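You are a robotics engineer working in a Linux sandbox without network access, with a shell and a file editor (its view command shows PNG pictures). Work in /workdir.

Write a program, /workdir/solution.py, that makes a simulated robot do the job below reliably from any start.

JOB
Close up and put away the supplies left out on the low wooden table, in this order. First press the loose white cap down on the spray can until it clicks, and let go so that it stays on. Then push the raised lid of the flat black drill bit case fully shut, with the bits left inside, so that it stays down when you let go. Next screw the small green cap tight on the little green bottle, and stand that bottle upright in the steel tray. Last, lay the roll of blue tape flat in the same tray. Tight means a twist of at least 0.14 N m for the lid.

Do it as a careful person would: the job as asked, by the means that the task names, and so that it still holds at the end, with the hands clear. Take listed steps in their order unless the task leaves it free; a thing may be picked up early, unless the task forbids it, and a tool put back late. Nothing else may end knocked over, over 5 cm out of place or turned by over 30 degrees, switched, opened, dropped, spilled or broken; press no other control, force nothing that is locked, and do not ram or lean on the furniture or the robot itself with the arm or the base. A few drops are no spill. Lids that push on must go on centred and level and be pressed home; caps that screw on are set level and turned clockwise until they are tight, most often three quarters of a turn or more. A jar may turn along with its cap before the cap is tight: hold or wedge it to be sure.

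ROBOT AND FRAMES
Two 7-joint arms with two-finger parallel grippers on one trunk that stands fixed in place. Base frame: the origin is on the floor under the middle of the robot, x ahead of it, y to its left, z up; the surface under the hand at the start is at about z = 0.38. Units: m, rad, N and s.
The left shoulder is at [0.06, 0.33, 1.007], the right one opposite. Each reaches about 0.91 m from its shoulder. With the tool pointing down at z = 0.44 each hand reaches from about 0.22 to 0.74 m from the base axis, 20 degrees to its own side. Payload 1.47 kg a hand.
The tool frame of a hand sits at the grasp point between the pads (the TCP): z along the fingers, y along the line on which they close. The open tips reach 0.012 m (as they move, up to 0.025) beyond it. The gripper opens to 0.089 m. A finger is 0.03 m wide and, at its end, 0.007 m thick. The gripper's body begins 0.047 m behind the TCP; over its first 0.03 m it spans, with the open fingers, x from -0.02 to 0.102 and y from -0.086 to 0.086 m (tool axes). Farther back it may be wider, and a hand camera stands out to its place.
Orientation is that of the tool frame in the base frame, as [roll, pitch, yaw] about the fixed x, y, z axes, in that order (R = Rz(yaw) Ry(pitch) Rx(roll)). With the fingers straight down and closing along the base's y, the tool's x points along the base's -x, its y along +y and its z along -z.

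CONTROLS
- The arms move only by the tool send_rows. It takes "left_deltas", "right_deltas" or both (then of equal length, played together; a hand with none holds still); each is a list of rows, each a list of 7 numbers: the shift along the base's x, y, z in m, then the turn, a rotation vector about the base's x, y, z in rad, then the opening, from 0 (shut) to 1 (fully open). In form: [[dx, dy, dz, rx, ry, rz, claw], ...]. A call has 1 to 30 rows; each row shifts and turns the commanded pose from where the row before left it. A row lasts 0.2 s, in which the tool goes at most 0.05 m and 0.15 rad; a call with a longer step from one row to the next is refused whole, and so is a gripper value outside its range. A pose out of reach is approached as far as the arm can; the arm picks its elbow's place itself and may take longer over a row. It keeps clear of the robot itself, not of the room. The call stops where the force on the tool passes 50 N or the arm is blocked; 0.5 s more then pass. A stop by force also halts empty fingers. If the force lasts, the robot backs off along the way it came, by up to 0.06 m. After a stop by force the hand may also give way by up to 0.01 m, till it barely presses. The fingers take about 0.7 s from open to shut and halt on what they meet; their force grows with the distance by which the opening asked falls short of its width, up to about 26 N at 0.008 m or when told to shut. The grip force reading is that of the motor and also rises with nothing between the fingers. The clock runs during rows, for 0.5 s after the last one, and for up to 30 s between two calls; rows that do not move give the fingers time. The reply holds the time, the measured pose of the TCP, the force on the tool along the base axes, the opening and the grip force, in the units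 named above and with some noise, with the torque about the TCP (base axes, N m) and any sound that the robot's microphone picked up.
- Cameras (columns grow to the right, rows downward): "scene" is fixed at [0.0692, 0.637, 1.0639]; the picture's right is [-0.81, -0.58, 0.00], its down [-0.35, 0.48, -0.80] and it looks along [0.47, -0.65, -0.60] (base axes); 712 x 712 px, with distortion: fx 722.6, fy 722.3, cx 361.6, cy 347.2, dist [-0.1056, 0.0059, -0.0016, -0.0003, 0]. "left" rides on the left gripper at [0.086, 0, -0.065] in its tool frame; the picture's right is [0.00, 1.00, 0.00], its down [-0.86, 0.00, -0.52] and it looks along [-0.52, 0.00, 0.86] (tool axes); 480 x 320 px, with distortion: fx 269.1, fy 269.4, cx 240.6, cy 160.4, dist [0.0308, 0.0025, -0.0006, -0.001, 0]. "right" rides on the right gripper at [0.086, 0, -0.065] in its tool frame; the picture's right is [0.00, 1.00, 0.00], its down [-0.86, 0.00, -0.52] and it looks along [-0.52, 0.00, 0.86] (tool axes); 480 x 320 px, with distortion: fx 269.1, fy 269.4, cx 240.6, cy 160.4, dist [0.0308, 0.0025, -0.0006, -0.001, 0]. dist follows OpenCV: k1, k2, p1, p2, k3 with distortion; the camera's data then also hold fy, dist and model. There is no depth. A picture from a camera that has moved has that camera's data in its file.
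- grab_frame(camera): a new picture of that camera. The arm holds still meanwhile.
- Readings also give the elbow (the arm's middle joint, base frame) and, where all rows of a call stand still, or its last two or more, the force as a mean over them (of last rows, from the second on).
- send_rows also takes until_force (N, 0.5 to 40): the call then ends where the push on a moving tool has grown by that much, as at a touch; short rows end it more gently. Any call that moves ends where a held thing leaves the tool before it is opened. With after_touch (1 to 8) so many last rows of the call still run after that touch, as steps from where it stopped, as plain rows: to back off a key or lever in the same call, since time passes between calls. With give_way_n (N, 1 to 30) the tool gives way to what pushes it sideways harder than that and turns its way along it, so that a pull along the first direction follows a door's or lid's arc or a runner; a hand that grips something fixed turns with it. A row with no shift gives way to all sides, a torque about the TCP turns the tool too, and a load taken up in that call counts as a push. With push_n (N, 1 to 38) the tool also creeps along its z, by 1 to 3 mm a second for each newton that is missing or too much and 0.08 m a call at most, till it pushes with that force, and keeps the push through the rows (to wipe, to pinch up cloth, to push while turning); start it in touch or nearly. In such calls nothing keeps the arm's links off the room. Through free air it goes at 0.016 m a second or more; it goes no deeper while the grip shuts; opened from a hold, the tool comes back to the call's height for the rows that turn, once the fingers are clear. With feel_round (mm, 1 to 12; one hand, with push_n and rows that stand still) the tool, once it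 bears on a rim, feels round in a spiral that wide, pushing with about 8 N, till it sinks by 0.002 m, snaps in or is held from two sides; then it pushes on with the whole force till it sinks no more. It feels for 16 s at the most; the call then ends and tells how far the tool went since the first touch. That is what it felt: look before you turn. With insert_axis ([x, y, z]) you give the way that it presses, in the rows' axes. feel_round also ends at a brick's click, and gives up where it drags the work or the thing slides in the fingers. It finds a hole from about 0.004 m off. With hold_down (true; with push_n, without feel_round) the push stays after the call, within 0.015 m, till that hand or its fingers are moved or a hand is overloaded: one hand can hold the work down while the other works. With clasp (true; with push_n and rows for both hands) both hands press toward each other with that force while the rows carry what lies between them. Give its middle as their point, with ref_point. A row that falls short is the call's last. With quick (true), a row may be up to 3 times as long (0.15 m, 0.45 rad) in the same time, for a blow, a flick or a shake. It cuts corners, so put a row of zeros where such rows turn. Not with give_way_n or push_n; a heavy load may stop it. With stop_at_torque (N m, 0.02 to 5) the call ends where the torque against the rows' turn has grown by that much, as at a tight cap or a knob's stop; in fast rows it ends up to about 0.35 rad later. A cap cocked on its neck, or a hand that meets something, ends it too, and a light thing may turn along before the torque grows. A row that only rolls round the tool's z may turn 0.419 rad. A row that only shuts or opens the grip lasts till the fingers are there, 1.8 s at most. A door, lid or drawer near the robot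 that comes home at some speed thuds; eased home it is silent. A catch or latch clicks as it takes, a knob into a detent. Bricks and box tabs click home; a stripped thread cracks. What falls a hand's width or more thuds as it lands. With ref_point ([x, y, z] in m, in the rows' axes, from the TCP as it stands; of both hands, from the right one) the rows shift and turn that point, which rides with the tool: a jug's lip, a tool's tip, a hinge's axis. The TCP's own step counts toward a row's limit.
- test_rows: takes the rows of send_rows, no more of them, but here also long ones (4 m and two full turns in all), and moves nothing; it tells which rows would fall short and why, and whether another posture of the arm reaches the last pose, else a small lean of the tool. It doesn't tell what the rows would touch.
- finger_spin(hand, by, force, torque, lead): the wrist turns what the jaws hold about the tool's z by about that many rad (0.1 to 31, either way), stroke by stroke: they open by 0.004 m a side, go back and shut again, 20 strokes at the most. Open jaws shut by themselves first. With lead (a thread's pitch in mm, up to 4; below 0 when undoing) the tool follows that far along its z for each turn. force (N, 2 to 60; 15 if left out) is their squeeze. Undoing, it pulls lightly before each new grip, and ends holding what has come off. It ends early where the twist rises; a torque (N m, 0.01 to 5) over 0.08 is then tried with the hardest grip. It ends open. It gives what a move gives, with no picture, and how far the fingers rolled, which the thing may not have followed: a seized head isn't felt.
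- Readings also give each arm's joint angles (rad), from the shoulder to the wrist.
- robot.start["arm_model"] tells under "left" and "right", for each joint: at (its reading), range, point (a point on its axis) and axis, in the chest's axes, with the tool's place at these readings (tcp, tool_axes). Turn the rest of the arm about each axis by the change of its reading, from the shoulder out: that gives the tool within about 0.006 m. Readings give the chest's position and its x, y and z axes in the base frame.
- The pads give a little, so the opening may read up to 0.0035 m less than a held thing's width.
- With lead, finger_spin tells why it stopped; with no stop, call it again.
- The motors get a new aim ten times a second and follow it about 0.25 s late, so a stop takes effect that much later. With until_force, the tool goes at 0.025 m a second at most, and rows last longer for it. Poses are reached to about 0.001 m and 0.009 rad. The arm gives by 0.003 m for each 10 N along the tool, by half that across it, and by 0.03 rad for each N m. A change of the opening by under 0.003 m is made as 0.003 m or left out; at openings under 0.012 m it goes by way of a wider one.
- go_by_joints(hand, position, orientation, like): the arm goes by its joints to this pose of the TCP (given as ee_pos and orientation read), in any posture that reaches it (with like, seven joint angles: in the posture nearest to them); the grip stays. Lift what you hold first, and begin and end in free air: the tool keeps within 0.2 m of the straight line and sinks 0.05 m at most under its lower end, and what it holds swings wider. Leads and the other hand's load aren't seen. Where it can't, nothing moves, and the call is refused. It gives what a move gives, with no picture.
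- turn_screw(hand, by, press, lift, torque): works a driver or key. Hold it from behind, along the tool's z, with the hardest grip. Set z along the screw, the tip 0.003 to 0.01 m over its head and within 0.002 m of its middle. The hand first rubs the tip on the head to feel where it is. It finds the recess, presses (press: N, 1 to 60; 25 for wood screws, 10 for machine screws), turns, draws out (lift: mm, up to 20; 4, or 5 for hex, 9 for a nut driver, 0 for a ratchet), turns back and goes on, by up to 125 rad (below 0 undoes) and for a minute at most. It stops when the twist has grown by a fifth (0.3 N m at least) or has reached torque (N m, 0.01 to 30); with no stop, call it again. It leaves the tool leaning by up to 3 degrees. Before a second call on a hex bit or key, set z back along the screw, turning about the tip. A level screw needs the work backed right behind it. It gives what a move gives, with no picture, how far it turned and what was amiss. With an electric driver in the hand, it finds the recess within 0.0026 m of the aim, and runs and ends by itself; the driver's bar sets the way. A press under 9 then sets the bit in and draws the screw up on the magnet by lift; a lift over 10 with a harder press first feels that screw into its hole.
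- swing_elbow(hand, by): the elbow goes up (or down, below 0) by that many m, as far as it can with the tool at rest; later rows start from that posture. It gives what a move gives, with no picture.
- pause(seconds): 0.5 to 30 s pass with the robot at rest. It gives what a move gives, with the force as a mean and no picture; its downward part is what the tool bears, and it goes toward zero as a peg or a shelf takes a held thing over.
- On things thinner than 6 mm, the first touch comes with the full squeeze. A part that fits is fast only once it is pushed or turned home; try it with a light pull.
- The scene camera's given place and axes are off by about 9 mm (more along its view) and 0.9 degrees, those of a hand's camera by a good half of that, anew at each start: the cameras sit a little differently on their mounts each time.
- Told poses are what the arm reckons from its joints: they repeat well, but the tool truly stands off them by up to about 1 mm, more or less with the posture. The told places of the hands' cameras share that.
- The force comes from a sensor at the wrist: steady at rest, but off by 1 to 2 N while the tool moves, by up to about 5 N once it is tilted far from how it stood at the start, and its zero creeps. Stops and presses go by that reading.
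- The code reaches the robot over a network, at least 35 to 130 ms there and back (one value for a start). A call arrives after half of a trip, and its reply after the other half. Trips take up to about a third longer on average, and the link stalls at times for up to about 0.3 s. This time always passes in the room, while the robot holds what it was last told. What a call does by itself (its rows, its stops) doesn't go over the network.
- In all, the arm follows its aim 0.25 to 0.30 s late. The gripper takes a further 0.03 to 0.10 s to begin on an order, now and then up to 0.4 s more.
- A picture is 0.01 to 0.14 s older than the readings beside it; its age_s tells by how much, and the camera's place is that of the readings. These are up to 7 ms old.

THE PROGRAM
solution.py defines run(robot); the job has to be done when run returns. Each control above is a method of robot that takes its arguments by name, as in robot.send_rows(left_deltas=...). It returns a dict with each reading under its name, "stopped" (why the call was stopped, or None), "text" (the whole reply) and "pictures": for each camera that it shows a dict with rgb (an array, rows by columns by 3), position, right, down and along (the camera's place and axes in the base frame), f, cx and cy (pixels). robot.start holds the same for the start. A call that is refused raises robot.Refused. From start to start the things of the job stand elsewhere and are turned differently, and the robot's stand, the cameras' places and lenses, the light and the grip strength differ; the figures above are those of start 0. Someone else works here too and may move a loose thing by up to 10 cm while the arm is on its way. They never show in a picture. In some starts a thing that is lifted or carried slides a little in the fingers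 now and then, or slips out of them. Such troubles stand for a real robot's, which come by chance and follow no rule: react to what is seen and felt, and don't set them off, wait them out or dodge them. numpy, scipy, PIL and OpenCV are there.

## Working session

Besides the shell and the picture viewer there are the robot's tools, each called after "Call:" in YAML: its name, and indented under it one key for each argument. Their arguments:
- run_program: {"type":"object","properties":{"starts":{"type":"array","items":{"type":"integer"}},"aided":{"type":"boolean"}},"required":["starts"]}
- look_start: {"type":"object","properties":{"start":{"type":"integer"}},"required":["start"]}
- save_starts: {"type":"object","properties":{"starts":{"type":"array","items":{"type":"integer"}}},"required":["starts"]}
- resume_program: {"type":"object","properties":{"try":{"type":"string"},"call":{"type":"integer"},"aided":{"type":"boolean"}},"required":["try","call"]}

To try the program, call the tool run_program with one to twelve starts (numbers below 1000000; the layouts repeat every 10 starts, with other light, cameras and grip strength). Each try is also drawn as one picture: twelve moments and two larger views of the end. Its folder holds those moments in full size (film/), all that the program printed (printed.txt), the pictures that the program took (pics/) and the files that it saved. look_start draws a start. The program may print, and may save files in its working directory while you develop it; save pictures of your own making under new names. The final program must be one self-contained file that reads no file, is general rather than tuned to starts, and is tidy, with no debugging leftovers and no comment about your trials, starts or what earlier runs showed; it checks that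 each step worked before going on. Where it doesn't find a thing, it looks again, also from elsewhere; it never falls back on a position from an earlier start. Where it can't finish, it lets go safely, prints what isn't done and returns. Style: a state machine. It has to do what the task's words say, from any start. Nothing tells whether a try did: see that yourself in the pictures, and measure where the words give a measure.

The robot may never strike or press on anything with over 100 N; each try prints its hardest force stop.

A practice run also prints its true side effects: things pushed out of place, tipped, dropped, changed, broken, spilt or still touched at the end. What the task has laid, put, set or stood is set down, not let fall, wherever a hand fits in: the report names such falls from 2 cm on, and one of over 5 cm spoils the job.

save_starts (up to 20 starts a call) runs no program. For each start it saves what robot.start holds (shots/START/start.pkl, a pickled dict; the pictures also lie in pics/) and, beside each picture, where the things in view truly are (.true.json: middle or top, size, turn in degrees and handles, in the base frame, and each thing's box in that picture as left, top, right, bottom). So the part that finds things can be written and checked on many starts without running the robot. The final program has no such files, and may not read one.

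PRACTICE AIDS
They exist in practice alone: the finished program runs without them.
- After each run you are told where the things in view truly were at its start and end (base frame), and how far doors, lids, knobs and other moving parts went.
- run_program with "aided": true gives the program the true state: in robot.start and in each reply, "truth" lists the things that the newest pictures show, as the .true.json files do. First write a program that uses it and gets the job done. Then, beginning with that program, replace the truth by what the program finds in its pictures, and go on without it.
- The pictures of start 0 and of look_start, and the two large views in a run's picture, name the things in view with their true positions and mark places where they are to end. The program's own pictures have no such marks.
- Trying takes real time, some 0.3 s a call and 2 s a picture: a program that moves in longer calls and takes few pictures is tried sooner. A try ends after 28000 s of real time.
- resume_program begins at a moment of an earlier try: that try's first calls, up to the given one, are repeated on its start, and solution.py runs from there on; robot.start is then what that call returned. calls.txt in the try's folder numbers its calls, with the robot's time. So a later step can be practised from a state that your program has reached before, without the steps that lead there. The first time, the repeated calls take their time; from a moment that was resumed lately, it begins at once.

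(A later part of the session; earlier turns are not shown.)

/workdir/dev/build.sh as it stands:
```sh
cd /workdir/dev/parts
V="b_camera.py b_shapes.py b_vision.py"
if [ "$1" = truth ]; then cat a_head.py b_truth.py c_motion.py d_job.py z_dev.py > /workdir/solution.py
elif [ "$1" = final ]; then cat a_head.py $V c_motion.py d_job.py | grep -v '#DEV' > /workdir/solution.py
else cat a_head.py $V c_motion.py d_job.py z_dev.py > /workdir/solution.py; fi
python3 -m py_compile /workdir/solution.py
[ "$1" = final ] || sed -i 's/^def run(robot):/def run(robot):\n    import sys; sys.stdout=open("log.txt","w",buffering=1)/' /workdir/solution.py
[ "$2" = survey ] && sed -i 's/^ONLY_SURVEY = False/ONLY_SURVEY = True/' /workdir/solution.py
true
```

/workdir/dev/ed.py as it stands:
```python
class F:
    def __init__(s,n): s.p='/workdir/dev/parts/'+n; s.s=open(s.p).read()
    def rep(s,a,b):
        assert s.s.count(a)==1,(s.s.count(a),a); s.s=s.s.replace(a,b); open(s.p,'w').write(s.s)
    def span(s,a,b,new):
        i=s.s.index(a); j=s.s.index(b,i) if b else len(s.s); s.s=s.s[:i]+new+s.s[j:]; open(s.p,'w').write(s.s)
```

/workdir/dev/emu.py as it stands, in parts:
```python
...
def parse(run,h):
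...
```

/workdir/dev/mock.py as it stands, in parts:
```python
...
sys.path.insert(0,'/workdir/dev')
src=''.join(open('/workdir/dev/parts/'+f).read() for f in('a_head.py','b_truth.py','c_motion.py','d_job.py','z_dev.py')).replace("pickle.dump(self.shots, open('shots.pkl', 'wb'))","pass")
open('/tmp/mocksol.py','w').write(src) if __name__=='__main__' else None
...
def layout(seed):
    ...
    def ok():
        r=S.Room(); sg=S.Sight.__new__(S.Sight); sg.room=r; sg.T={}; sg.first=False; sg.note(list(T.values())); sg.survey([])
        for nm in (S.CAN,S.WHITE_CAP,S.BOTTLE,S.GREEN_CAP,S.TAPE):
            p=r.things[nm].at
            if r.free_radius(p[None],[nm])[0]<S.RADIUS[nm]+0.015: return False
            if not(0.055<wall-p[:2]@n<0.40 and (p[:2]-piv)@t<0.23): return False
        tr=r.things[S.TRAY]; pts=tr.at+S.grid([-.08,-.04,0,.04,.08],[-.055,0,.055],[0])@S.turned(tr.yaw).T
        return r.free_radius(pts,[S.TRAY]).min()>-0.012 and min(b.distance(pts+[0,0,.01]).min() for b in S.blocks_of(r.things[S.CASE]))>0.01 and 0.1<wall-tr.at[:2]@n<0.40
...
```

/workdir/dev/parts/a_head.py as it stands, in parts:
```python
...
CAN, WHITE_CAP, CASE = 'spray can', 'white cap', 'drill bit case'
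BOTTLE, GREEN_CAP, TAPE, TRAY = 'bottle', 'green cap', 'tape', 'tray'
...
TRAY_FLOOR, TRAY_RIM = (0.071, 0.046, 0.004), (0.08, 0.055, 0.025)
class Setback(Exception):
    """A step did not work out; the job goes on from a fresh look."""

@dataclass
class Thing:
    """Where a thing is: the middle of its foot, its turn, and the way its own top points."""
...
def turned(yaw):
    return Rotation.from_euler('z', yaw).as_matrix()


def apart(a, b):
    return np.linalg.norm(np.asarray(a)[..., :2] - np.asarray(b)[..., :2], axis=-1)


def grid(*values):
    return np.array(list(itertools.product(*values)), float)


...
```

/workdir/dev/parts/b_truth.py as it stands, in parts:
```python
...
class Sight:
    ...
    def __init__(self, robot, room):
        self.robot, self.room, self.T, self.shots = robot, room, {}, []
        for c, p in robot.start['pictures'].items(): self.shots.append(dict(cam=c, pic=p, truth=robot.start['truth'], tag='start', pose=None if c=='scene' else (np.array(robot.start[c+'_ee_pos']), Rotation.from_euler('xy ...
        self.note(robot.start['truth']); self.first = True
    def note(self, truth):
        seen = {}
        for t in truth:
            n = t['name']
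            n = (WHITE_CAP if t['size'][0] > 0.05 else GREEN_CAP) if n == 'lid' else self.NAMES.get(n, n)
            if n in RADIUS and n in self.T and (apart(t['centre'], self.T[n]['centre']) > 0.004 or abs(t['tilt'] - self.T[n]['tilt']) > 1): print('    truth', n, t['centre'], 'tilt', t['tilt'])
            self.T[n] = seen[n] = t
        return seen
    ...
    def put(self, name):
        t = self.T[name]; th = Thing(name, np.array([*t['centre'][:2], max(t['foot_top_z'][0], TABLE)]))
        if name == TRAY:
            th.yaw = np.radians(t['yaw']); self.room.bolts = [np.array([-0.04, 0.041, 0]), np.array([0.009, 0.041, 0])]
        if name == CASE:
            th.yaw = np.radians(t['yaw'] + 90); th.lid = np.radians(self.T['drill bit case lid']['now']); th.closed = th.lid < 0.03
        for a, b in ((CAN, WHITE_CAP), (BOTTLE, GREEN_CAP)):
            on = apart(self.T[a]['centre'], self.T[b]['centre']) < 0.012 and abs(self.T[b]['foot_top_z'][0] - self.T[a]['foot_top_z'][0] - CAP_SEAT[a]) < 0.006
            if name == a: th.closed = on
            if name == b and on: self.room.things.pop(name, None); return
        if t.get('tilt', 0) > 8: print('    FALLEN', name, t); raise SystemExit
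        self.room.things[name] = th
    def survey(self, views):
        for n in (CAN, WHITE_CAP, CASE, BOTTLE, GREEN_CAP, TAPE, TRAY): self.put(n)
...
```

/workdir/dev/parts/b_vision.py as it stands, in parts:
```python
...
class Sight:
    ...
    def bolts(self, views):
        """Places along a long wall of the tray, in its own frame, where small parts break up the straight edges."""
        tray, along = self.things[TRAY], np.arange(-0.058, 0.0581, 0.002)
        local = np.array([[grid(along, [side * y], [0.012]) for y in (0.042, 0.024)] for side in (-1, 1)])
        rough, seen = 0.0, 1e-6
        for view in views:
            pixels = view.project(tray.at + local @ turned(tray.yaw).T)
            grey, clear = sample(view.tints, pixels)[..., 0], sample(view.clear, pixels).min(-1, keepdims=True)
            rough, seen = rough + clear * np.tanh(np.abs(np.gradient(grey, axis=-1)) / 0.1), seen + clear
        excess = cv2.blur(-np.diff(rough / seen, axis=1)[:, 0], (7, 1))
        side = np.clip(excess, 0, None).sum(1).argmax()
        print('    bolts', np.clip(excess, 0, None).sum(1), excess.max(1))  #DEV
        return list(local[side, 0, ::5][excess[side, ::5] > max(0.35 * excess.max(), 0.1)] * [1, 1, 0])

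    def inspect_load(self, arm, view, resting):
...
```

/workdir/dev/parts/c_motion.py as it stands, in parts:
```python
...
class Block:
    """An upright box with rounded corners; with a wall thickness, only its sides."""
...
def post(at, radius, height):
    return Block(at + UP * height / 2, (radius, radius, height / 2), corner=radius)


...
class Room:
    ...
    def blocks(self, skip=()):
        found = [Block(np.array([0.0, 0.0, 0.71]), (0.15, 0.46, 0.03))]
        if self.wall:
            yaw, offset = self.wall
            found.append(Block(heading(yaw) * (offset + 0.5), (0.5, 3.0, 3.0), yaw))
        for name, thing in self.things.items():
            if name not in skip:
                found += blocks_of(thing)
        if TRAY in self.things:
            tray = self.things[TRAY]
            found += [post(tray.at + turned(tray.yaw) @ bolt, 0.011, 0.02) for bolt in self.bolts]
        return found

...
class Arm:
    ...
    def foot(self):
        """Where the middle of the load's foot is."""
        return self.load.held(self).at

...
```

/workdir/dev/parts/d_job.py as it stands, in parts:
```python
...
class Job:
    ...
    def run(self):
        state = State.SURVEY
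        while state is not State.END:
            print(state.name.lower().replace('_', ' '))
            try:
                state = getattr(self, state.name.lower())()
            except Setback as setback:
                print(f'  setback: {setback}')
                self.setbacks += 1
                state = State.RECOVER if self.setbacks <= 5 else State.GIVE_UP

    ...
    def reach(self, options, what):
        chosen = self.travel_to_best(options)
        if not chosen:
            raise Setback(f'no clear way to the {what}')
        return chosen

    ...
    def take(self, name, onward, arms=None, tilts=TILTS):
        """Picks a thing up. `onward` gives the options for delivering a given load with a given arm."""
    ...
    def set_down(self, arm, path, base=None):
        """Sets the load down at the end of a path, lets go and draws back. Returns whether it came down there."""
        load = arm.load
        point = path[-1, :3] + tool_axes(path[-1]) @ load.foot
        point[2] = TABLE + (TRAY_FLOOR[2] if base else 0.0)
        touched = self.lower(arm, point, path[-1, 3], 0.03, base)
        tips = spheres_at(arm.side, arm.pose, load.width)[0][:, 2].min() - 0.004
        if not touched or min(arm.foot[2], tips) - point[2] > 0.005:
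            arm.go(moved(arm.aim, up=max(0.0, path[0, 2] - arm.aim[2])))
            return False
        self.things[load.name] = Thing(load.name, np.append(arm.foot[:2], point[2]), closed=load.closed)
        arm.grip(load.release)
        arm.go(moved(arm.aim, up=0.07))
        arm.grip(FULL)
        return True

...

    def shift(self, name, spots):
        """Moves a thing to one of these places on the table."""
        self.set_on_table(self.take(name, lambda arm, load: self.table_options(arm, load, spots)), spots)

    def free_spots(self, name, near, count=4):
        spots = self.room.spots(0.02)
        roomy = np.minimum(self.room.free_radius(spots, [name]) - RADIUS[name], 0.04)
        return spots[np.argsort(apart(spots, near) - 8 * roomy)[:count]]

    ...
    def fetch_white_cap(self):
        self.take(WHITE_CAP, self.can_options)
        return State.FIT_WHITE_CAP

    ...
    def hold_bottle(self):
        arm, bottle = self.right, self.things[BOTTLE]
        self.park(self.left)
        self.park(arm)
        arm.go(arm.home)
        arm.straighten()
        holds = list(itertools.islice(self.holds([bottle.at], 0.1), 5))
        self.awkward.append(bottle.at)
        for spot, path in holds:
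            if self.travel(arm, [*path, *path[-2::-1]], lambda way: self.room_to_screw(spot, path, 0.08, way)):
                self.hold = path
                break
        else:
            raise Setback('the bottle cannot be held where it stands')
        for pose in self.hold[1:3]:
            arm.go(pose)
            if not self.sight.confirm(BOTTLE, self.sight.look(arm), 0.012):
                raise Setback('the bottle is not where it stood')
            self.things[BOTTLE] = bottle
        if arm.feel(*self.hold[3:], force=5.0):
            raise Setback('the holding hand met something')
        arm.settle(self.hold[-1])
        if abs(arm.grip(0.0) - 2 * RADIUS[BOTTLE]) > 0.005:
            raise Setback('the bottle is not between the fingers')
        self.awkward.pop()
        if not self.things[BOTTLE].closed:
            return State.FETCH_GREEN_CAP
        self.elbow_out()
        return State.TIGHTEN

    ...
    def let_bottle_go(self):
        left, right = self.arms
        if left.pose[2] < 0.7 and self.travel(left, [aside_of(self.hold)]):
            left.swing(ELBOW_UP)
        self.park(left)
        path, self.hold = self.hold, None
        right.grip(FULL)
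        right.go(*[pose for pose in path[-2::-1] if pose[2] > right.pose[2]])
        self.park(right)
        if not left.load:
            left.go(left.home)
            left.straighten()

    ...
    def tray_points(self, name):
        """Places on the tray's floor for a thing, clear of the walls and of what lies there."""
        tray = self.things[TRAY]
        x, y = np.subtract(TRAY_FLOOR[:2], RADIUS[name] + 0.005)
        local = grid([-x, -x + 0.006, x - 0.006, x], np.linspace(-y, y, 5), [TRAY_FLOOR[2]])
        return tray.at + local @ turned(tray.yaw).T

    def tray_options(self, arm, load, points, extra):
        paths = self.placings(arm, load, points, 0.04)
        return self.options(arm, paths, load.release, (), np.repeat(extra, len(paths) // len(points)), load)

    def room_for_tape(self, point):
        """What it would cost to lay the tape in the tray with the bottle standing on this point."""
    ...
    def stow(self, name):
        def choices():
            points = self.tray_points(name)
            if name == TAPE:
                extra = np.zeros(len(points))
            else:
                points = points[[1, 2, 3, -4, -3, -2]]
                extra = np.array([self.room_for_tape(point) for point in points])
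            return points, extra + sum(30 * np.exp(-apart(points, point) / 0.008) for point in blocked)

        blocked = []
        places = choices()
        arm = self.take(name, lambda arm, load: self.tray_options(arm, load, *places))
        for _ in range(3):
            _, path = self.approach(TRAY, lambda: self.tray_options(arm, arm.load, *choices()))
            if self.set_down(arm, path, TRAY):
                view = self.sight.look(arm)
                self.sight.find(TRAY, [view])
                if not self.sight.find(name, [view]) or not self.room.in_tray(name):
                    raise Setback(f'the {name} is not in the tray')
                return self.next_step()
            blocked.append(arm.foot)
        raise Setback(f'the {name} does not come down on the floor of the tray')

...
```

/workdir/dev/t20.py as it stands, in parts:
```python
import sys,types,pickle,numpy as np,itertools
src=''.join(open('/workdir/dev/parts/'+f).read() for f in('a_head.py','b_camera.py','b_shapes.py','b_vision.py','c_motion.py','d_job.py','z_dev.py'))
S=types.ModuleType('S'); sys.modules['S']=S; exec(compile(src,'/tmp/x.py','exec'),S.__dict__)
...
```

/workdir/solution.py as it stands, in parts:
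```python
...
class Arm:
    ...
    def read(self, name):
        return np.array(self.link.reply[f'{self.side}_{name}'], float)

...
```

View /workdir/pics/m0.png

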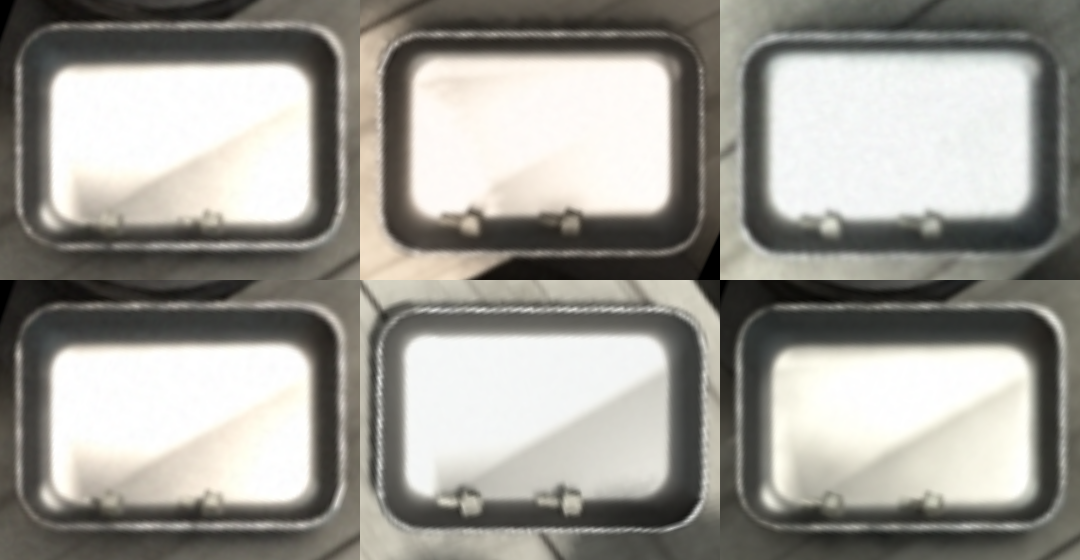

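```bash
cd /workdir/dev; python3 - <<'E'
from ed import F
f=F('a_head.py')
f.rep('''@dataclass
class Thing:''','''class NoWay(Setback):
    """No arm can get to where it is needed."""


@dataclass
class Thing:''')
f=F('b_vision.py')
f.rep('''"""Places along a long wall of the tray, in its own frame, where small parts break up the straight edges."""
        tray, along = self.things[TRAY], np.arange(-0.058, 0.0581, 0.002)''','''"""Stretches along a long wall of the tray (both ends, in its frame) where small parts break up the straight edges."""
        tray, along = self.things[TRAY], np.arange(-0.048, 0.0481, 0.002)''')
f.rep('''        print('    bolts', np.clip(excess, 0, None).sum(1), excess.max(1))  #DEV
        return list(local[side, 0, ::5][excess[side, ::5] > max(0.35 * excess.max(), 0.1)] * [1, 1, 0])
''','''        found = np.pad(excess[side] > max(0.5 * excess.max(), 0.1), 1)
        print('    bolts', np.clip(excess, 0, None).sum(1), local[side, 0, np.flatnonzero(np.diff(found)).reshape(-1, 2) - [0, 1], 0].tolist())  #DEV
        return local[side, 0, np.flatnonzero(np.diff(found)).reshape(-1, 2) - [0, 1]]
''')
f=F('c_motion.py')
f.rep('''            found += [post(tray.at + turned(tray.yaw) @ bolt, 0.011, 0.02) for bolt in self.bolts]
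''','''            found += [Block(tray.at + turned(tray.yaw) @ (a + b) / 2, (apart(a, b) / 2 + 0.007, 0.01, 0.008), tray.yaw, 0.006)
                      for a, b in self.bolts]
''')
f=F('b_truth.py')
f.rep("[np.array([-0.04, 0.041, 0]), np.array([0.009, 0.041, 0])]","np.array([[[-0.048, 0.042, .012], [-0.024, 0.042, .012]], [[-0.004, 0.042, .012], [0.024, 0.042, .012]]])")
f=F('d_job.py')
f.rep("raise Setback(f'no clear way to the {what}')","raise NoWay(f'no clear way to the {what}')")
f.rep('''    def shift(self, name, spots):''','''    def fetch(self, name, onward, goal):
        """Picks a thing up for delivery. If no one grip serves for both, it is first moved nearer to its goal."""
        try:
            return self.take(name, onward)
        except NoWay:
            print('  setback (note) relay', name)  #DEV
            self.shift(name, self.free_spots(name, self.things[goal].at, 8))
            return self.take(name, onward)

    def shift(self, name, spots):''')
f.rep("self.take(WHITE_CAP, self.can_options)","self.fetch(WHITE_CAP, self.can_options, CAN)")
f.rep("arm = self.take(name, lambda arm, load: self.tray_options(arm, load, *places))","arm = self.fetch(name, lambda arm, load: self.tray_options(arm, load, *places), TRAY)")
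f.rep("min(arm.foot[2], tips) - point[2] > 0.005:","min(arm.foot[2], tips) - point[2] > (0.005 if base else 0.012):")
f.rep('''        self.awkward.pop()
''','''        self.awkward.pop()
        self.sight.faint.add(BOTTLE)
''')
f.rep('''        path, self.hold = self.hold, None
''','''        path, self.hold = self.hold, None
        self.sight.faint.discard(BOTTLE)
''')
f.rep('''        local = grid([-x, -x + 0.006, x - 0.006, x], np.linspace(-y, y, 5), [TRAY_FLOOR[2]])
''','''        inward = (0.0, 0.004, 0.008, 0.012) if name == TAPE else (0.0,)
        local = grid([end * (x - step) for end in (-1, 1) for step in inward], np.linspace(-y, y, 5), [TRAY_FLOOR[2]])
        local = local if name == TAPE else local[np.abs(local[:, 1]) < 0.9 * y]
''')
f.rep('''            if name == TAPE:
                extra = np.zeros(len(points))
            else:
                points = points[[1, 2, 3, -4, -3, -2]]
                extra = np.array([self.room_for_tape(point) for point in points])
''','''            if name == TAPE:
                points = points[apart(points, self.things[BOTTLE].at) > 0.055]
            extra = np.array([0.0 if name == TAPE else self.room_for_tape(point) for point in points])
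''')
f.rep("self.setbacks <= 5","self.setbacks <= 7")
E
grep -n "def tray_points" -A 12 parts/d_job.py; time sh mk.sh 0 30
```

```text
645:    def tray_points(self, name):
646-        """Places on the tray's floor for a thing, clear of the walls and of what lies there."""
647-        tray = self.things[TRAY]
648-        x, y = np.subtract(TRAY_FLOOR[:2], RADIUS[name] + 0.005)
649-        inward = (0.0, 0.004, 0.008, 0.012) if name == TAPE else (0.0,)
650-        local = grid([end * (x - step) for end in (-1, 1) for step in inward], np.linspace(-y, y, 5), [TRAY_FLOOR[2]])
651-        local = local if name == TAPE else local[np.abs(local[:, 1]) < 0.9 * y]
652-        return tray.at + local @ turned(tray.yaw).T
653-
654-    def tray_options(self, arm, load, points, extra):
655-        paths = self.placings(arm, load, points, 0.04)
656-        return self.options(arm, paths, load.release, (), np.repeat(extra, len(paths) // len(points)), load)
657-
0 FAIL t=126 scoot=154@111 arms=9000 calls=74 cpu=6  -2.5,,] 
Traceback (most recent call last):
  File "/workdir/dev/mock.py", line 111, in one
    try: S.run(m)
         ~~~~~^^^
  File "/tmp/mocksol.py", line 1340, in run
    Job(robot).run()
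    ~~~~~~~~~~~~~~^^
  File "/tmp/mocksol.py", line 688, in run
    state = getattr(self, state.name.lower())()
  File "/tmp/mocksol.py", line 1172, in hold_bottle
    self.sight.faint.add(BOTTLE)
    ^^^^^^^^^^^^^^^^
AttributeError: 'Sight' object has no attribute 'faint'. Did you mean: 'find'?


1 FAIL t=126 scoot=221@112 arms=9000 calls=73 cpu=5  -2.6,,] 
Traceback (most recent call last):
  File "/workdir/dev/mock.py", line 111, in one
    try: S.run(m)
         ~~~~~^^^
  File "/tmp/mocksol.py", line 1340, in run
    Job(robot).run()
    ~~~~~~~~~~~~~~^^
  File "/tmp/mocksol.py", line 688, in run
    state = getattr(self, state.name.lower())()
  File "/tmp/mocksol.py", line 1172, in hold_bottle
    self.sight.faint.add(BOTTLE)
    ^^^^^^^^^^^^^^^^
AttributeError: 'Sight' object has no attribute 'faint'. Did you mean: 'find'?


2 FAIL t=124 scoot=221@96 arms=9000 calls=72 cpu=3  -2.2,,] 
Traceback (most recent call last):
  File "/workdir/dev/mock.py", line 111, in one
    try: S.run(m)
         ~~~~~^^^
  File "/tmp/mocksol.py", line 1340, in run
    Job(robot).run()
    ~~~~~~~~~~~~~~^^
  File "/tmp/mocksol.py", line 688, in run
    state = getattr(self, state.name.lower())()
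  File "/tmp/mocksol.py", line 1172, in hold_bottle
    self.sight.faint.add(BOTTLE)
    ^^^^^^^^^^^^^^^^
AttributeError: 'Sight' object has no attribute 'faint'. Did you mean: 'find'?


3 FAIL t=125 scoot=249@101 arms=9000 calls=72 cpu=6  -2.3,,] 
Traceback (most recent call last):
  File "/workdir/dev/mock.py", line 111, in one
    try: S.run(m)
         ~~~~~^^^
  File "/tmp/mocksol.py", line 1340, in run
    Job(robot).run()
    ~~~~~~~~~~~~~~^^
  File "/tmp/mocksol.py", line 688, in run
    state = getattr(self, state.name.lower())()
  File "/tmp/mocksol.py", line 1172, in hold_bottle
    self.sight.faint.add(BOTTLE)
real	1m26.477s
user	2m44.955s
sys	0m2.028s
```

```bash
cd /workdir/dev; python3 - <<'E'
from ed import F
f=F('b_truth.py')
f.rep("self.note(robot.start['truth']); self.first = True","self.note(robot.start['truth']); self.first = True; self.faint = set(); self.rng = np.random.default_rng(1)")
f.rep("        self.room.things[name] = th\n","        th.at[:2] += self.rng.normal(0, 0.0007, 2); th.yaw += self.rng.normal(0, 0.008)\n        self.room.things[name] = th\n")
f=F('d_job.py')
f.rep('''        inward = (0.0, 0.004, 0.008, 0.012) if name == TAPE else (0.0,)
        local = grid([end * (x - step) for end in (-1, 1) for step in inward], np.linspace(-y, y, 5), [TRAY_FLOOR[2]])
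        local = local if name == TAPE else local[np.abs(local[:, 1]) < 0.9 * y]
''','''        inward, across = (np.arange(4) * 0.004, np.linspace(-y, y, 5)) if name == TAPE else ([0.0], [-y / 2, 0.0, y / 2])
        local = grid(np.outer([-1, 1], np.subtract(x, inward)).ravel(), across, [TRAY_FLOOR[2]])
''')
E
sed -i 's/| cut -c1-130 | head -60/| cut -c1-170 | grep -v "DONE.*cpu=[0-9]* *[-0-9.,\\] ]*$" | head -${3:-40}/' mk.sh; cat > mk.sh <<'E'
# mock summary: only runs with something to report
OMP_NUM_THREADS=1 python3 mock.py $1 $2 > /tmp/mk_$1_$2.out 2>&1
grep -c DONE /tmp/mk_$1_$2.out
sed -E 's/ -?[0-9]+\.[0-9]+(r[0-9]+)?//g; s/setback \(note\) swing dev//; s/-?[0-9.]+,,\]//g' /tmp/mk_$1_$2.out | grep -E "FAIL|setback|Error" | cut -c1-220 | head -40
E
time sh mk.sh 0 60
```

```text
10
AttributeError: 'Sight' object has no attribute 'rng'
AttributeError: 'Sight' object has no attribute 'rng'
real	1m3.871s
user	2m1.820s
sys	0m1.939s
```

```bash
cd /workdir/dev; sed -i 's/sg.first=False; sg.note/sg.first=False; sg.rng=np.random.default_rng(0); sg.note/' mock.py; (sh mk.sh 0 120 > /tmp/mk.txt 2>&1 &) ; sleep 5; sh build.sh vision; python3 -c "import ast;ast.parse(open('/workdir/solution.py').read())"; wc /workdir/solution.py
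```

```text
 1817 10591 90767 /workdir/solution.py
```

Call:
run_program:
  starts: [71,73,70,78,80,81,82,83,84,85,86,87]
  aided: true

```text
start 71: the program ran to its end; ended at 414 s after 310 calls; force stops 0; side effects: none; picture: runs/037_start71/film.png
truly, at the start (base frame, m): spray can middle [0.518, -0.203, 0.469], turned -45.0 degrees; drill bit case lid middle [0.545, 0.01, 0.428], turned to 100.0 degrees (shut 0.0, open 120.0); empty oil bottle middle [0.678, -0.028, 0.444], turned 129.0 degrees; bolt dish top [0.311, -0.003, 0.384], turned 83.0 degrees; insulating tape middle [0.43, 0.12, 0.389], turned -90.0 degrees; job sheet middle [0.556, 0.136, 0.381], its own corners [[0.511, 0.214, 0.38], [0.466, 0.119, 0.381], [0.6, 0.057, 0.38], [0.645, 0.152, 0.38]], 100% lying open; drill bit middle [0.496, 0.02, 0.387], turned -90.0 degrees; drill bit middle [0.51, 0.015, 0.387], turned -90.0 degrees; drill bit middle [0.524, 0.01, 0.387], turned -90.0 degrees; drill bit case middle [0.51, 0.01, 0.39], turned -90.0 degrees; lid middle [0.57, 0.25, 0.388], turned -90.0 degrees; lid middle [0.28, -0.17, 0.406], turned -90.0 degrees; parts tray middle [0.311, -0.003, 0.392], turned 83.0 degrees; box bolt middle [0.271, 0.011, 0.39], turned 48.0 degrees; box bolt middle [0.265, -0.038, 0.39], turned 48.0 degrees
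truly, at the end (base frame, m): spray can middle [0.518, -0.203, 0.469], turned -45.0 degrees; drill bit case lid middle [0.511, 0.009, 0.403], turned to -0.0 degrees (shut 0.0, open 120.0); empty oil bottle middle [0.314, -0.049, 0.448], turned 78.0 degrees; bolt dish top [0.311, -0.003, 0.384], turned 83.0 degrees; insulating tape middle [0.319, 0.018, 0.393], turned 116.0 degrees; lid middle [0.518, -0.203, 0.553], turned 13.0 degrees; lid middle [0.314, -0.049, 0.508], turned 172.0 degrees; job sheet middle [0.556, 0.136, 0.381], its own corners [[0.511, 0.214, 0.38], [0.466, 0.119, 0.381], [0.6, 0.057, 0.38], [0.645, 0.152, 0.38]], 100% lying open
truly, parts that move: drill bit case lid turns from 0 (shut) to 120 (open) degrees: 100 at the start, -0 to 100 on the way, -0 at the end

start 73: the program ran to its end; ended at 419 s after 303 calls; force stops 0; side effects: none; picture: runs/037_start73/film.png
truly, at the start (base frame, m): spray can middle [0.337, -0.251, 0.469], turned 43.0 degrees; drill bit case lid middle [0.545, 0.11, 0.428], turned to 100.0 degrees (shut 0.0, open 120.0); empty oil bottle middle [0.709, 0.258, 0.444], turned 143.0 degrees; bolt dish top [0.417, -0.084, 0.384], turned -74.0 degrees; insulating tape middle [0.43, 0.22, 0.389], turned -90.0 degrees; box bolt middle [0.459, -0.082, 0.39], turned -109.0 degrees; parts tray middle [0.417, -0.084, 0.392], turned -74.0 degrees; box bolt middle [0.445, -0.034, 0.39], turned -109.0 degrees; lid middle [0.28, -0.07, 0.406], turned -90.0 degrees; lid middle [0.57, 0.35, 0.388], turned -90.0 degrees; job sheet middle [0.556, 0.235, 0.381], its own corners [[0.511, 0.314, 0.38], [0.466, 0.219, 0.381], [0.601, 0.157, 0.38], [0.645, 0.252, 0.38]], 100% lying open; drill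 bit middle [0.496, 0.12, 0.387], turned -90.0 degrees; drill bit middle [0.51, 0.115, 0.387], turned -90.0 degrees; drill bit middle [0.524, 0.11, 0.387], turned -90.0 degrees; drill bit case middle [0.51, 0.11, 0.39], turned -90.0 degrees
truly, at the end (base frame, m): spray can middle [0.337, -0.25, 0.469], turned 43.0 degrees; drill bit case lid middle [0.51, 0.109, 0.403], turned to -0.0 degrees (shut 0.0, open 120.0); empty oil bottle middle [0.431, -0.125, 0.448], turned 150.0 degrees; bolt dish top [0.417, -0.084, 0.384], turned -74.0 degrees; insulating tape middle [0.401, -0.062, 0.393], turned -76.0 degrees; lid middle [0.337, -0.25, 0.553], turned -88.0 degrees; lid middle [0.431, -0.125, 0.508], turned -168.0 degrees; parts tray middle [0.417, -0.084, 0.392], turned -74.0 degrees; box bolt middle [0.459, -0.082, 0.39], turned -109.0 degrees; box bolt middle [0.445, -0.034, 0.39], turned -109.0 degrees
truly, parts that move: drill bit case lid turns from 0 (shut) to 120 (open) degrees: 100 at the start, -0 to 100 on the way, -0 at the end

start 70: the program ran to its end; ended at 545 s after 353 calls; force stops 0; side effects: none; picture: runs/037_start70/film.png
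truly, at the start (base frame, m): spray can middle [0.383, -0.396, 0.469], turned 67.0 degrees; drill bit case lid middle [0.545, 0.01, 0.428], turned to 100.0 degrees (shut 0.0, open 120.0); empty oil bottle middle [0.7, 0.169, 0.444], turned -156.0 degrees; bolt dish top [0.311, 0.009, 0.384], turned -5.0 degrees; insulating tape middle [0.409, 0.137, 0.389], turned -175.0 degrees; lid middle [0.57, 0.25, 0.388], turned -90.0 degrees; job sheet middle [0.556, 0.136, 0.381], its own corners [[0.511, 0.214, 0.38], [0.466, 0.119, 0.381], [0.6, 0.057, 0.38], [0.645, 0.152, 0.38]], 100% lying open; lid middle [0.28, -0.17, 0.406], turned -90.0 degrees
truly, at the end (base frame, m): spray can middle [0.383, -0.396, 0.469], turned 67.0 degrees; drill bit case lid middle [0.512, 0.008, 0.403], turned to -0.0 degrees (shut 0.0, open 120.0); empty oil bottle middle [0.266, 0.002, 0.448], turned -114.0 degrees; bolt dish top [0.311, 0.009, 0.384], turned -5.0 degrees; insulating tape middle [0.341, 0.007, 0.393], turned -131.0 degrees; lid middle [0.383, -0.396, 0.553], turned 73.0 degrees; seat lock hook middle [0.35, 0.64, 0.724], slid to -0.0 (shut 0.0, open 0.012); lid middle [0.266, 0.002, 0.508], turned -140.0 degrees
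truly, parts that move: drill bit case lid turns from 0 (shut) to 120 (open) degrees: 100 at the start, -0 to 100 on the way, -0 at the end; seat lock hook slides from 0 (shut) to 12 (open) mm: -0 at the start, -0 to -0 on the way, -0 at the end

start 78: the program ran to its end; ended at 687 s after 396 calls; force stops 0; side effects: none; picture: runs/037_start78/film.png
truly, at the start (base frame, m): spray can middle [0.598, -0.285, 0.469], turned -28.0 degrees; drill bit case lid middle [0.545, -0.19, 0.428], turned to 100.0 degrees (shut 0.0, open 120.0); empty oil bottle middle [0.726, -0.116, 0.444], turned 1.0 degrees; bolt dish top [0.361, -0.234, 0.384], turned 147.0 degrees; insulating tape middle [0.395, -0.079, 0.389], turned -21.0 degrees; lid middle [0.28, -0.37, 0.406], turned -90.0 degrees; box bolt middle [0.372, -0.291, 0.39], turned 112.0 degrees; lid middle [0.57, 0.05, 0.388], turned -90.0 degrees; box bolt middle [0.331, -0.263, 0.39], turned 112.0 degrees; parts tray middle [0.361, -0.234, 0.392], turned 147.0 degrees; job sheet middle [0.556, -0.064, 0.381], its own corners [[0.511, 0.014, 0.38], [0.466, -0.081, 0.381], [0.6, -0.143, 0.38], [0.645, -0.048, 0.38]], 100% lying open; drill bit middle [0.496, -0.18, 0.387], turned -90.0 degrees; drill bit middle [0.51, -0.185, 0.387], turned -90.0 degrees; drill bit case middle [0.51, -0.19, 0.39], turned -90.0 degrees; drill bit middle [0.524, -0.19, 0.387], turned -90.0 degrees; seat lock hook middle [0.35, 0.44, 0.724], slid to -0.0 (shut 0.0, open 0.012)
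truly, at the end (base frame, m): spray can middle [0.599, -0.285, 0.469], turned -28.0 degrees; drill bit case lid middle [0.511, -0.189, 0.403], turned to -0.0 degrees (shut 0.0, open 120.0); empty oil bottle middle [0.726, -0.116, 0.444], turned 1.0 degrees; bolt dish top [0.361, -0.234, 0.384], turned 147.0 degrees; insulating tape middle [0.395, -0.079, 0.389], turned -21.0 degrees; seat lock hook middle [0.35, 0.44, 0.724], slid to -0.0 (shut 0.0, open 0.012); lid middle [0.599, -0.285, 0.553], turned 39.0 degrees; box bolt middle [0.372, -0.291, 0.39], turned 112.0 degrees; lid middle [0.57, 0.05, 0.388], turned -90.0 degrees; box bolt middle [0.331, -0.263, 0.39], turned 112.0 degrees
truly, parts that move: drill bit case lid turns from 0 (shut) to 120 (open) degrees: 100 at the start, -0 to 100 on the way, -0 at the end; seat lock hook slides from 0 (shut) to 12 (open) mm: -0 at the start, -0 to -0 on the way, -0 at the end

start 80: the program ran to its end; ended at 419 s after 307 calls; force stops 0; side effects: none; picture: runs/037_start80/film.png
truly, at the start (base frame, m): spray can middle [0.383, -0.396, 0.469], turned 67.0 degrees; drill bit case lid middle [0.545, 0.01, 0.428], turned to 100.0 degrees (shut 0.0, open 120.0); empty oil bottle middle [0.7, 0.169, 0.444], turned -156.0 degrees; bolt dish top [0.311, 0.009, 0.384], turned -5.0 degrees; insulating tape middle [0.409, 0.137, 0.389], turned -175.0 degrees; lid middle [0.28, -0.17, 0.406], turned -90.0 degrees; lid middle [0.57, 0.25, 0.388], turned -90.0 degrees; job sheet middle [0.556, 0.135, 0.381], its own corners [[0.511, 0.214, 0.38], [0.466, 0.119, 0.381], [0.6, 0.057, 0.38], [0.645, 0.152, 0.38]], 100% lying open; drill bit middle [0.51, 0.015, 0.387], turned -90.0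 degrees; drill bit middle [0.524, 0.01, 0.387], turned -90.0 degrees; drill bit middle [0.496, 0.02, 0.387], turned -90.0 degrees; drill bit case middle [0.51, 0.01, 0.39], turned -90.0 degrees; parts tray middle [0.311, 0.009, 0.392], turned -5.0 degrees
truly, at the end (base frame, m): spray can middle [0.383, -0.397, 0.469], turned 67.0 degrees; drill bit case lid middle [0.511, 0.008, 0.403], turned to -0.0 degrees (shut 0.0, open 120.0); empty oil bottle middle [0.266, 0.002, 0.448], turned 99.0 degrees; bolt dish top [0.311, 0.009, 0.384], turned -5.0 degrees; insulating tape middle [0.346, 0.006, 0.393], turned -123.0 degrees; lid middle [0.383, -0.397, 0.553], turned -90.0 degrees; lid middle [0.266, 0.003, 0.508], turned 83.0 degrees; box bolt middle [0.324, 0.049, 0.39], turned -40.0 degrees; job sheet middle [0.556, 0.135, 0.381], its own corners [[0.511, 0.214, 0.38], [0.466, 0.119, 0.381], [0.6, 0.057, 0.38], [0.645, 0.152, 0.38]], 100% lying open
truly, parts that move: drill bit case lid turns from 0 (shut) to 120 (open) degrees: 100 at the start, -0 to 100 on the way, -0 at the end

start 81: the program ran to its end; ended at 424 s after 297 calls; force stops 0; side effects: none; picture: runs/037_start81/film.png
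truly, at the start (base frame, m): spray can middle [0.518, -0.203, 0.469], turned -45.0 degrees; drill bit case lid middle [0.545, 0.01, 0.428], turned to 100.0 degrees (shut 0.0, open 120.0); empty oil bottle middle [0.678, -0.028, 0.444], turned 129.0 degrees; bolt dish top [0.311, -0.003, 0.384], turned 83.0 degrees; insulating tape middle [0.43, 0.12, 0.389], turned -90.0 degrees; lid middle [0.57, 0.25, 0.388], turned -90.0 degrees; job sheet middle [0.556, 0.135, 0.381], its own corners [[0.511, 0.214, 0.38], [0.466, 0.119, 0.381], [0.6, 0.057, 0.38], [0.645, 0.152, 0.38]], 100% lying open; lid middle [0.28, -0.17, 0.406], turned -90.0 degrees; drill bit middle [0.496, 0.02, 0.387], turned -90.0 degrees; drill bit middle [0.51, 0.015, 0.387], turned -90.0 degrees; drill bit case middle [0.51, 0.01, 0.39], turned -90.0 degrees; drill bit middle [0.524, 0.01, 0.387], turned -90.0 degrees
truly, at the end (base frame, m): spray can middle [0.517, -0.202, 0.469], turned -45.0 degrees; drill bit case lid middle [0.511, 0.008, 0.403], turned to -0.0 degrees (shut 0.0, open 120.0); empty oil bottle middle [0.318, -0.049, 0.448], turned 129.0 degrees; bolt dish top [0.311, -0.003, 0.384], turned 83.0 degrees; insulating tape middle [0.32, 0.028, 0.393], turned 157.0 degrees; lid middle [0.517, -0.202, 0.553], turned 13.0 degrees; lid middle [0.318, -0.049, 0.508], turned 160.0 degrees
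truly, parts that move: drill bit case lid turns from 0 (shut) to 120 (open) degrees: 100 at the start, -0 to 100 on the way, -0 at the end

start 82: the program ran to its end; ended at 398 s after 305 calls; force stops 0; side effects: none; picture: runs/037_start82/film.png
truly, at the start (base frame, m): spray can middle [0.37, -0.26, 0.469], turned -153.0 degrees; drill bit case lid middle [0.595, 0.06, 0.428], turned to 100.0 degrees (shut 0.0, open 120.0); empty oil bottle middle [0.72, 0.187, 0.444], turned -28.0 degrees; bolt dish top [0.405, 0.012, 0.384], turned -177.0 degrees; insulating tape middle [0.432, 0.17, 0.389], turned 88.0 degrees; lid middle [0.33, -0.12, 0.406], turned -90.0 degrees; box bolt middle [0.397, -0.03, 0.39], turned 148.0 degrees; box bolt middle [0.447, -0.027, 0.39], turned 147.0 degrees; drill bit middle [0.546, 0.07, 0.387], turned -90.0 degrees; job sheet middle [0.606, 0.185, 0.381], its own corners [[0.561, 0.264, 0.38], [0.516, 0.169, 0.381], [0.651, 0.107, 0.38], [0.695, 0.202, 0.38]], 100% lying open; parts tray middle [0.405, 0.012, 0.392], turned -177.0 degrees; lid middle [0.62, 0.3, 0.388], turned -90.0 degrees; drill bit middle [0.56, 0.065, 0.387], turned -90.0 degrees; drill bit case middle [0.56, 0.06, 0.39], turned -90.0 degrees; drill bit middle [0.574, 0.06, 0.387], turned -90.0 degrees
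truly, at the end (base frame, m): spray can middle [0.369, -0.26, 0.469], turned -153.0 degrees; drill bit case lid middle [0.561, 0.058, 0.403], turned to -0.0 degrees (shut 0.0, open 120.0); empty oil bottle middle [0.447, 0.024, 0.448], turned -33.0 degrees; bolt dish top [0.405, 0.012, 0.384], turned -177.0 degrees; insulating tape middle [0.37, 0.01, 0.393], turned 14.0 degrees; lid middle [0.369, -0.26, 0.553], turned -90.0 degrees; lid middle [0.447, 0.024, 0.508], turned 154.0 degrees
truly, parts that move: drill bit case lid turns from 0 (shut) to 120 (open) degrees: 100 at the start, -0 to 100 on the way, -0 at the end

start 83: the program ran to its end; ended at 431 s after 305 calls; force stops 0; side effects: none; picture: runs/037_start83/film.png
truly, at the start (base frame, m): spray can middle [0.337, -0.251, 0.469], turned 43.0 degrees; drill bit case lid middle [0.545, 0.11, 0.428], turned to 100.0 degrees (shut 0.0, open 120.0); empty oil bottle middle [0.709, 0.258, 0.444], turned 143.0 degrees; bolt dish top [0.417, -0.084, 0.384], turned -74.0 degrees; insulating tape middle [0.43, 0.22, 0.389], turned -90.0 degrees; box bolt middle [0.459, -0.082, 0.39], turned -109.0 degrees; parts tray middle [0.417, -0.084, 0.392], turned -74.0 degrees; box bolt middle [0.445, -0.034, 0.39], turned -109.0 degrees; lid middle [0.28, -0.07, 0.406], turned -90.0 degrees; drill bit middle [0.496, 0.12, 0.387], turned -90.0 degrees; drill bit middle [0.51, 0.115, 0.387], turned -90.0 degrees; drill bit case middle [0.51, 0.11, 0.39], turned -90.0 degrees; drill bit middle [0.524, 0.11, 0.387], turned -90.0 degrees
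truly, at the end (base frame, m): spray can middle [0.338, -0.25, 0.469], turned 43.0 degrees; drill bit case lid middle [0.51, 0.109, 0.403], turned to -0.0 degrees (shut 0.0, open 120.0); empty oil bottle middle [0.396, -0.044, 0.448], turned 168.0 degrees; bolt dish top [0.417, -0.084, 0.384], turned -74.0 degrees; insulating tape middle [0.427, -0.12, 0.393], turned -173.0 degrees; lid middle [0.338, -0.25, 0.553], turned -89.0 degrees; lid middle [0.396, -0.044, 0.508], turned -144.0 degrees; parts tray middle [0.417, -0.084, 0.392], turned -74.0 degrees; box bolt middle [0.459, -0.082, 0.39], turned -109.0 degrees; job sheet middle [0.556, 0.236, 0.381], its own corners [[0.511, 0.314, 0.38], [0.466, 0.219, 0.381], [0.6, 0.157, 0.38], [0.645, 0.252, 0.38]], 100% lying open; box bolt middle [0.445, -0.034, 0.39], turned -109.0 degrees; drill bit case middle [0.511, 0.109, 0.39], turned -90.0 degrees
truly, parts that move: drill bit case lid turns from 0 (shut) to 120 (open) degrees: 100 at the start, -0 to 100 on the way, -0 at the end

start 84: the program ran to its end; ended at 410 s after 309 calls; force stops 0; side effects: none; picture: runs/037_start84/film.png
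truly, at the start (base frame, m): spray can middle [0.568, -0.135, 0.469], turned -37.0 degrees; drill bit case lid middle [0.545, 0.06, 0.428], turned to 100.0 degrees (shut 0.0, open 120.0); empty oil bottle middle [0.656, 0.106, 0.444], turned -82.0 degrees; bolt dish top [0.346, 0.022, 0.384], turned -79.0 degrees; insulating tape middle [0.43, 0.17, 0.389], turned -90.0 degrees; lid middle [0.28, -0.12, 0.406], turned -90.0 degrees; box bolt middle [0.388, 0.021, 0.39], turned -114.0 degrees; parts tray middle [0.346, 0.022, 0.392], turned -79.0 degrees; drill bit case middle [0.51, 0.06, 0.39], turned -90.0 degrees; drill bit middle [0.524, 0.06, 0.387], turned -90.0 degrees; drill bit middle [0.51, 0.065, 0.387], turned -90.0 degrees; box bolt middle [0.379, 0.07, 0.39], turned -114.0 degrees; drill bit middle [0.496, 0.07, 0.387], turned -90.0 degrees
truly, at the end (base frame, m): spray can middle [0.567, -0.135, 0.469], turned -37.0 degrees; drill bit case lid middle [0.511, 0.062, 0.403], turned to -0.0 degrees (shut 0.0, open 120.0); empty oil bottle middle [0.329, 0.062, 0.448], turned -82.0 degrees; bolt dish top [0.346, 0.022, 0.384], turned -79.0 degrees; insulating tape middle [0.345, -0.003, 0.393], turned -34.0 degrees; lid middle [0.567, -0.135, 0.553], turned -28.0 degrees; lid middle [0.329, 0.062, 0.508], turned -135.0 degrees; job sheet middle [0.556, 0.185, 0.381], its own corners [[0.511, 0.264, 0.38], [0.466, 0.169, 0.381], [0.601, 0.107, 0.38], [0.645, 0.202, 0.38]], 100% lying open
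truly, parts that move: drill bit case lid turns from 0 (shut) to 120 (open) degrees: 100 at the start, -0 to 100 on the way, -0 at the end

start 85: the program ran to its end; ended at 714 s after 415 calls; force stops 0; side effects: none; picture: runs/037_start85/film.png
truly, at the start (base frame, m): spray can middle [0.597, -0.023, 0.469], turned -78.0 degrees; drill bit case lid middle [0.545, 0.06, 0.428], turned to 100.0 degrees (shut 0.0, open 120.0); empty oil bottle middle [0.656, 0.16, 0.444], turned 107.0 degrees; bolt dish top [0.356, 0.036, 0.384], turned 92.0 degrees; insulating tape middle [0.43, 0.17, 0.389], turned -90.0 degrees; lid middle [0.28, -0.12, 0.406], turned -90.0 degrees; job sheet middle [0.556, 0.185, 0.381], its own corners [[0.511, 0.264, 0.38], [0.466, 0.169, 0.381], [0.601, 0.107, 0.38], [0.645, 0.202, 0.38]], 100% lying open; drill bit middle [0.496, 0.07, 0.387], turned -90.0 degrees; lid middle [0.57, 0.3, 0.388], turned -90.0 degrees; drill bit middle [0.51, 0.065, 0.387], turned -90.0 degrees; box bolt middle [0.314, 0.044, 0.39], turned 57.0 degrees; box bolt middle [0.317, -0.006, 0.39], turned 57.0 degrees; parts tray middle [0.356, 0.036, 0.392], turned 92.0 degrees; drill bit case middle [0.51, 0.06, 0.39], turned -90.0 degrees; drill bit middle [0.524, 0.06, 0.387], turned -90.0 degrees
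truly, at the end (base frame, m): spray can middle [0.598, -0.023, 0.469], turned -78.0 degrees; drill bit case lid middle [0.511, 0.058, 0.403], turned to -0.0 degrees (shut 0.0, open 120.0); empty oil bottle middle [0.656, 0.16, 0.444], turned 107.0 degrees; bolt dish top [0.356, 0.036, 0.384], turned 92.0 degrees; insulating tape middle [0.43, 0.17, 0.389], turned -90.0 degrees; lid middle [0.598, -0.023, 0.553], turned -4.0 degrees; lid middle [0.57, 0.3, 0.388], turned -90.0 degrees; box bolt middle [0.317, -0.006, 0.39], turned 57.0 degrees
truly, parts that move: drill bit case lid turns from 0 (shut) to 120 (open) degrees: 100 at the start, -0 to 100 on the way, -0 at the end

start 86: the program ran to its end; ended at 427 s after 296 calls; force stops 0; side effects: none; picture: runs/037_start86/film.png
truly, at the start (base frame, m): spray can middle [0.498, -0.139, 0.469], turned 89.0 degrees; drill bit case lid middle [0.545, 0.01, 0.428], turned to 100.0 degrees (shut 0.0, open 120.0); empty oil bottle middle [0.685, 0.08, 0.444], turned 95.0 degrees; bolt dish top [0.29, -0.02, 0.384], turned -91.0 degrees; insulating tape middle [0.419, 0.006, 0.389], turned -74.0 degrees; drill bit middle [0.496, 0.02, 0.387], turned -90.0 degrees; job sheet middle [0.556, 0.136, 0.381], its own corners [[0.511, 0.214, 0.38], [0.466, 0.119, 0.381], [0.6, 0.057, 0.38], [0.645, 0.152, 0.38]], 100% lying open; drill bit middle [0.51, 0.015, 0.387], turned -90.0 degrees; drill bit case middle [0.51, 0.01, 0.39], turned -90.0 degrees; drill bit middle [0.524, 0.01, 0.387], turned -90.0 degrees; lid middle [0.57, 0.25, 0.388], turned -90.0 degrees; box bolt middle [0.332, 0.02, 0.39], turned -126.0 degrees; lid middle [0.28, -0.17, 0.406], turned -90.0 degrees;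 box bolt middle [0.331, -0.03, 0.39], turned -126.0 degrees; parts tray middle [0.29, -0.02, 0.392], turned -91.0 degrees
truly, at the end (base frame, m): spray can middle [0.497, -0.137, 0.469], turned 89.0 degrees; drill bit case lid middle [0.511, 0.009, 0.403], turned to -0.0 degrees (shut 0.0, open 120.0); empty oil bottle middle [0.282, 0.024, 0.448], turned 129.0 degrees; bolt dish top [0.29, -0.02, 0.384], turned -91.0 degrees; insulating tape middle [0.289, -0.052, 0.393], turned 168.0 degrees; lid middle [0.497, -0.137, 0.553], turned -83.0 degrees; lid middle [0.282, 0.024, 0.508], turned -127.0 degrees; job sheet middle [0.556, 0.136, 0.381], its own corners [[0.511, 0.214, 0.38], [0.466, 0.119, 0.381], [0.6, 0.057, 0.38], [0.645, 0.152, 0.38]], 100% lying open
truly, parts that move: drill bit case lid turns from 0 (shut) to 120 (open) degrees: 100 at the start, -0 to 100 on the way, -0 at the end; seat lock hook slides from 0 (shut) to 12 (open) mm: -0 at the start, -0 to -0 on the way, -0 at the end

start 87: the program ran to its end; ended at 486 s after 349 calls; force stops 0; side effects: none; picture: runs/037_start87/film.png
truly, at the start (base frame, m): spray can middle [0.46, -0.164, 0.469], turned -158.0 degrees; drill bit case lid middle [0.545, 0.11, 0.428], turned to 100.0 degrees (shut 0.0, open 120.0); empty oil bottle middle [0.726, 0.166, 0.444], turned -2.0 degrees; bolt dish top [0.374, 0.085, 0.384], turned 81.0 degrees; insulating tape middle [0.43, 0.22, 0.389], turned -90.0 degrees; box bolt middle [0.335, 0.101, 0.39], turned 46.0 degrees; parts tray middle [0.374, 0.085, 0.392], turned 81.0 degrees; box bolt middle [0.327, 0.051, 0.39], turned 46.0 degrees; drill bit middle [0.496, 0.12, 0.387], turned -90.0 degrees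; drill bit middle [0.51, 0.115, 0.387], turned -90.0 degrees; drill bit case middle [0.51, 0.11, 0.39], turned -90.0 degrees; lid middle [0.28, -0.07, 0.406], turned -90.0 degrees; drill bit middle [0.524, 0.11, 0.387], turned -90.0 degrees; job sheet middle [0.556, 0.235, 0.381], its own corners [[0.511, 0.314, 0.38], [0.466, 0.219, 0.381], [0.601, 0.157, 0.38], [0.645, 0.252, 0.38]], 100% lying open
truly, at the end (base frame, m): spray can middle [0.46, -0.164, 0.469], turned -158.0 degrees; drill bit case lid middle [0.512, 0.109, 0.403], turned to -0.0 degrees (shut 0.0, open 120.0); empty oil bottle middle [0.377, 0.04, 0.448], turned -36.0 degrees; bolt dish top [0.374, 0.085, 0.384], turned 81.0 degrees; insulating tape middle [0.378, 0.119, 0.393], turned 47.0 degrees; lid middle [0.46, -0.164, 0.553], turned 20.0 degrees; lid middle [0.377, 0.04, 0.508], turned -175.0 degrees; seat lock hook middle [0.35, 0.74, 0.724], slid to -0.0 (shut 0.0, open 0.012); job sheet middle [0.556, 0.235, 0.381], its own corners [[0.511, 0.314, 0.38], [0.466, 0.219, 0.381], [0.601, 0.157, 0.38], [0.645, 0.252, 0.38]], 100% lying open; box bolt middle [0.335, 0.101, 0.39], turned 46.0 degrees
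truly, parts that move: drill bit case lid turns from 0 (shut) to 120 (open) degrees: 100 at the start, -0 to 100 on the way, -0 at the end; seat lock hook slides from 0 (shut) to 12 (open) mm: -0 at the start, -0 to -0 on the way, -0 at the end
```

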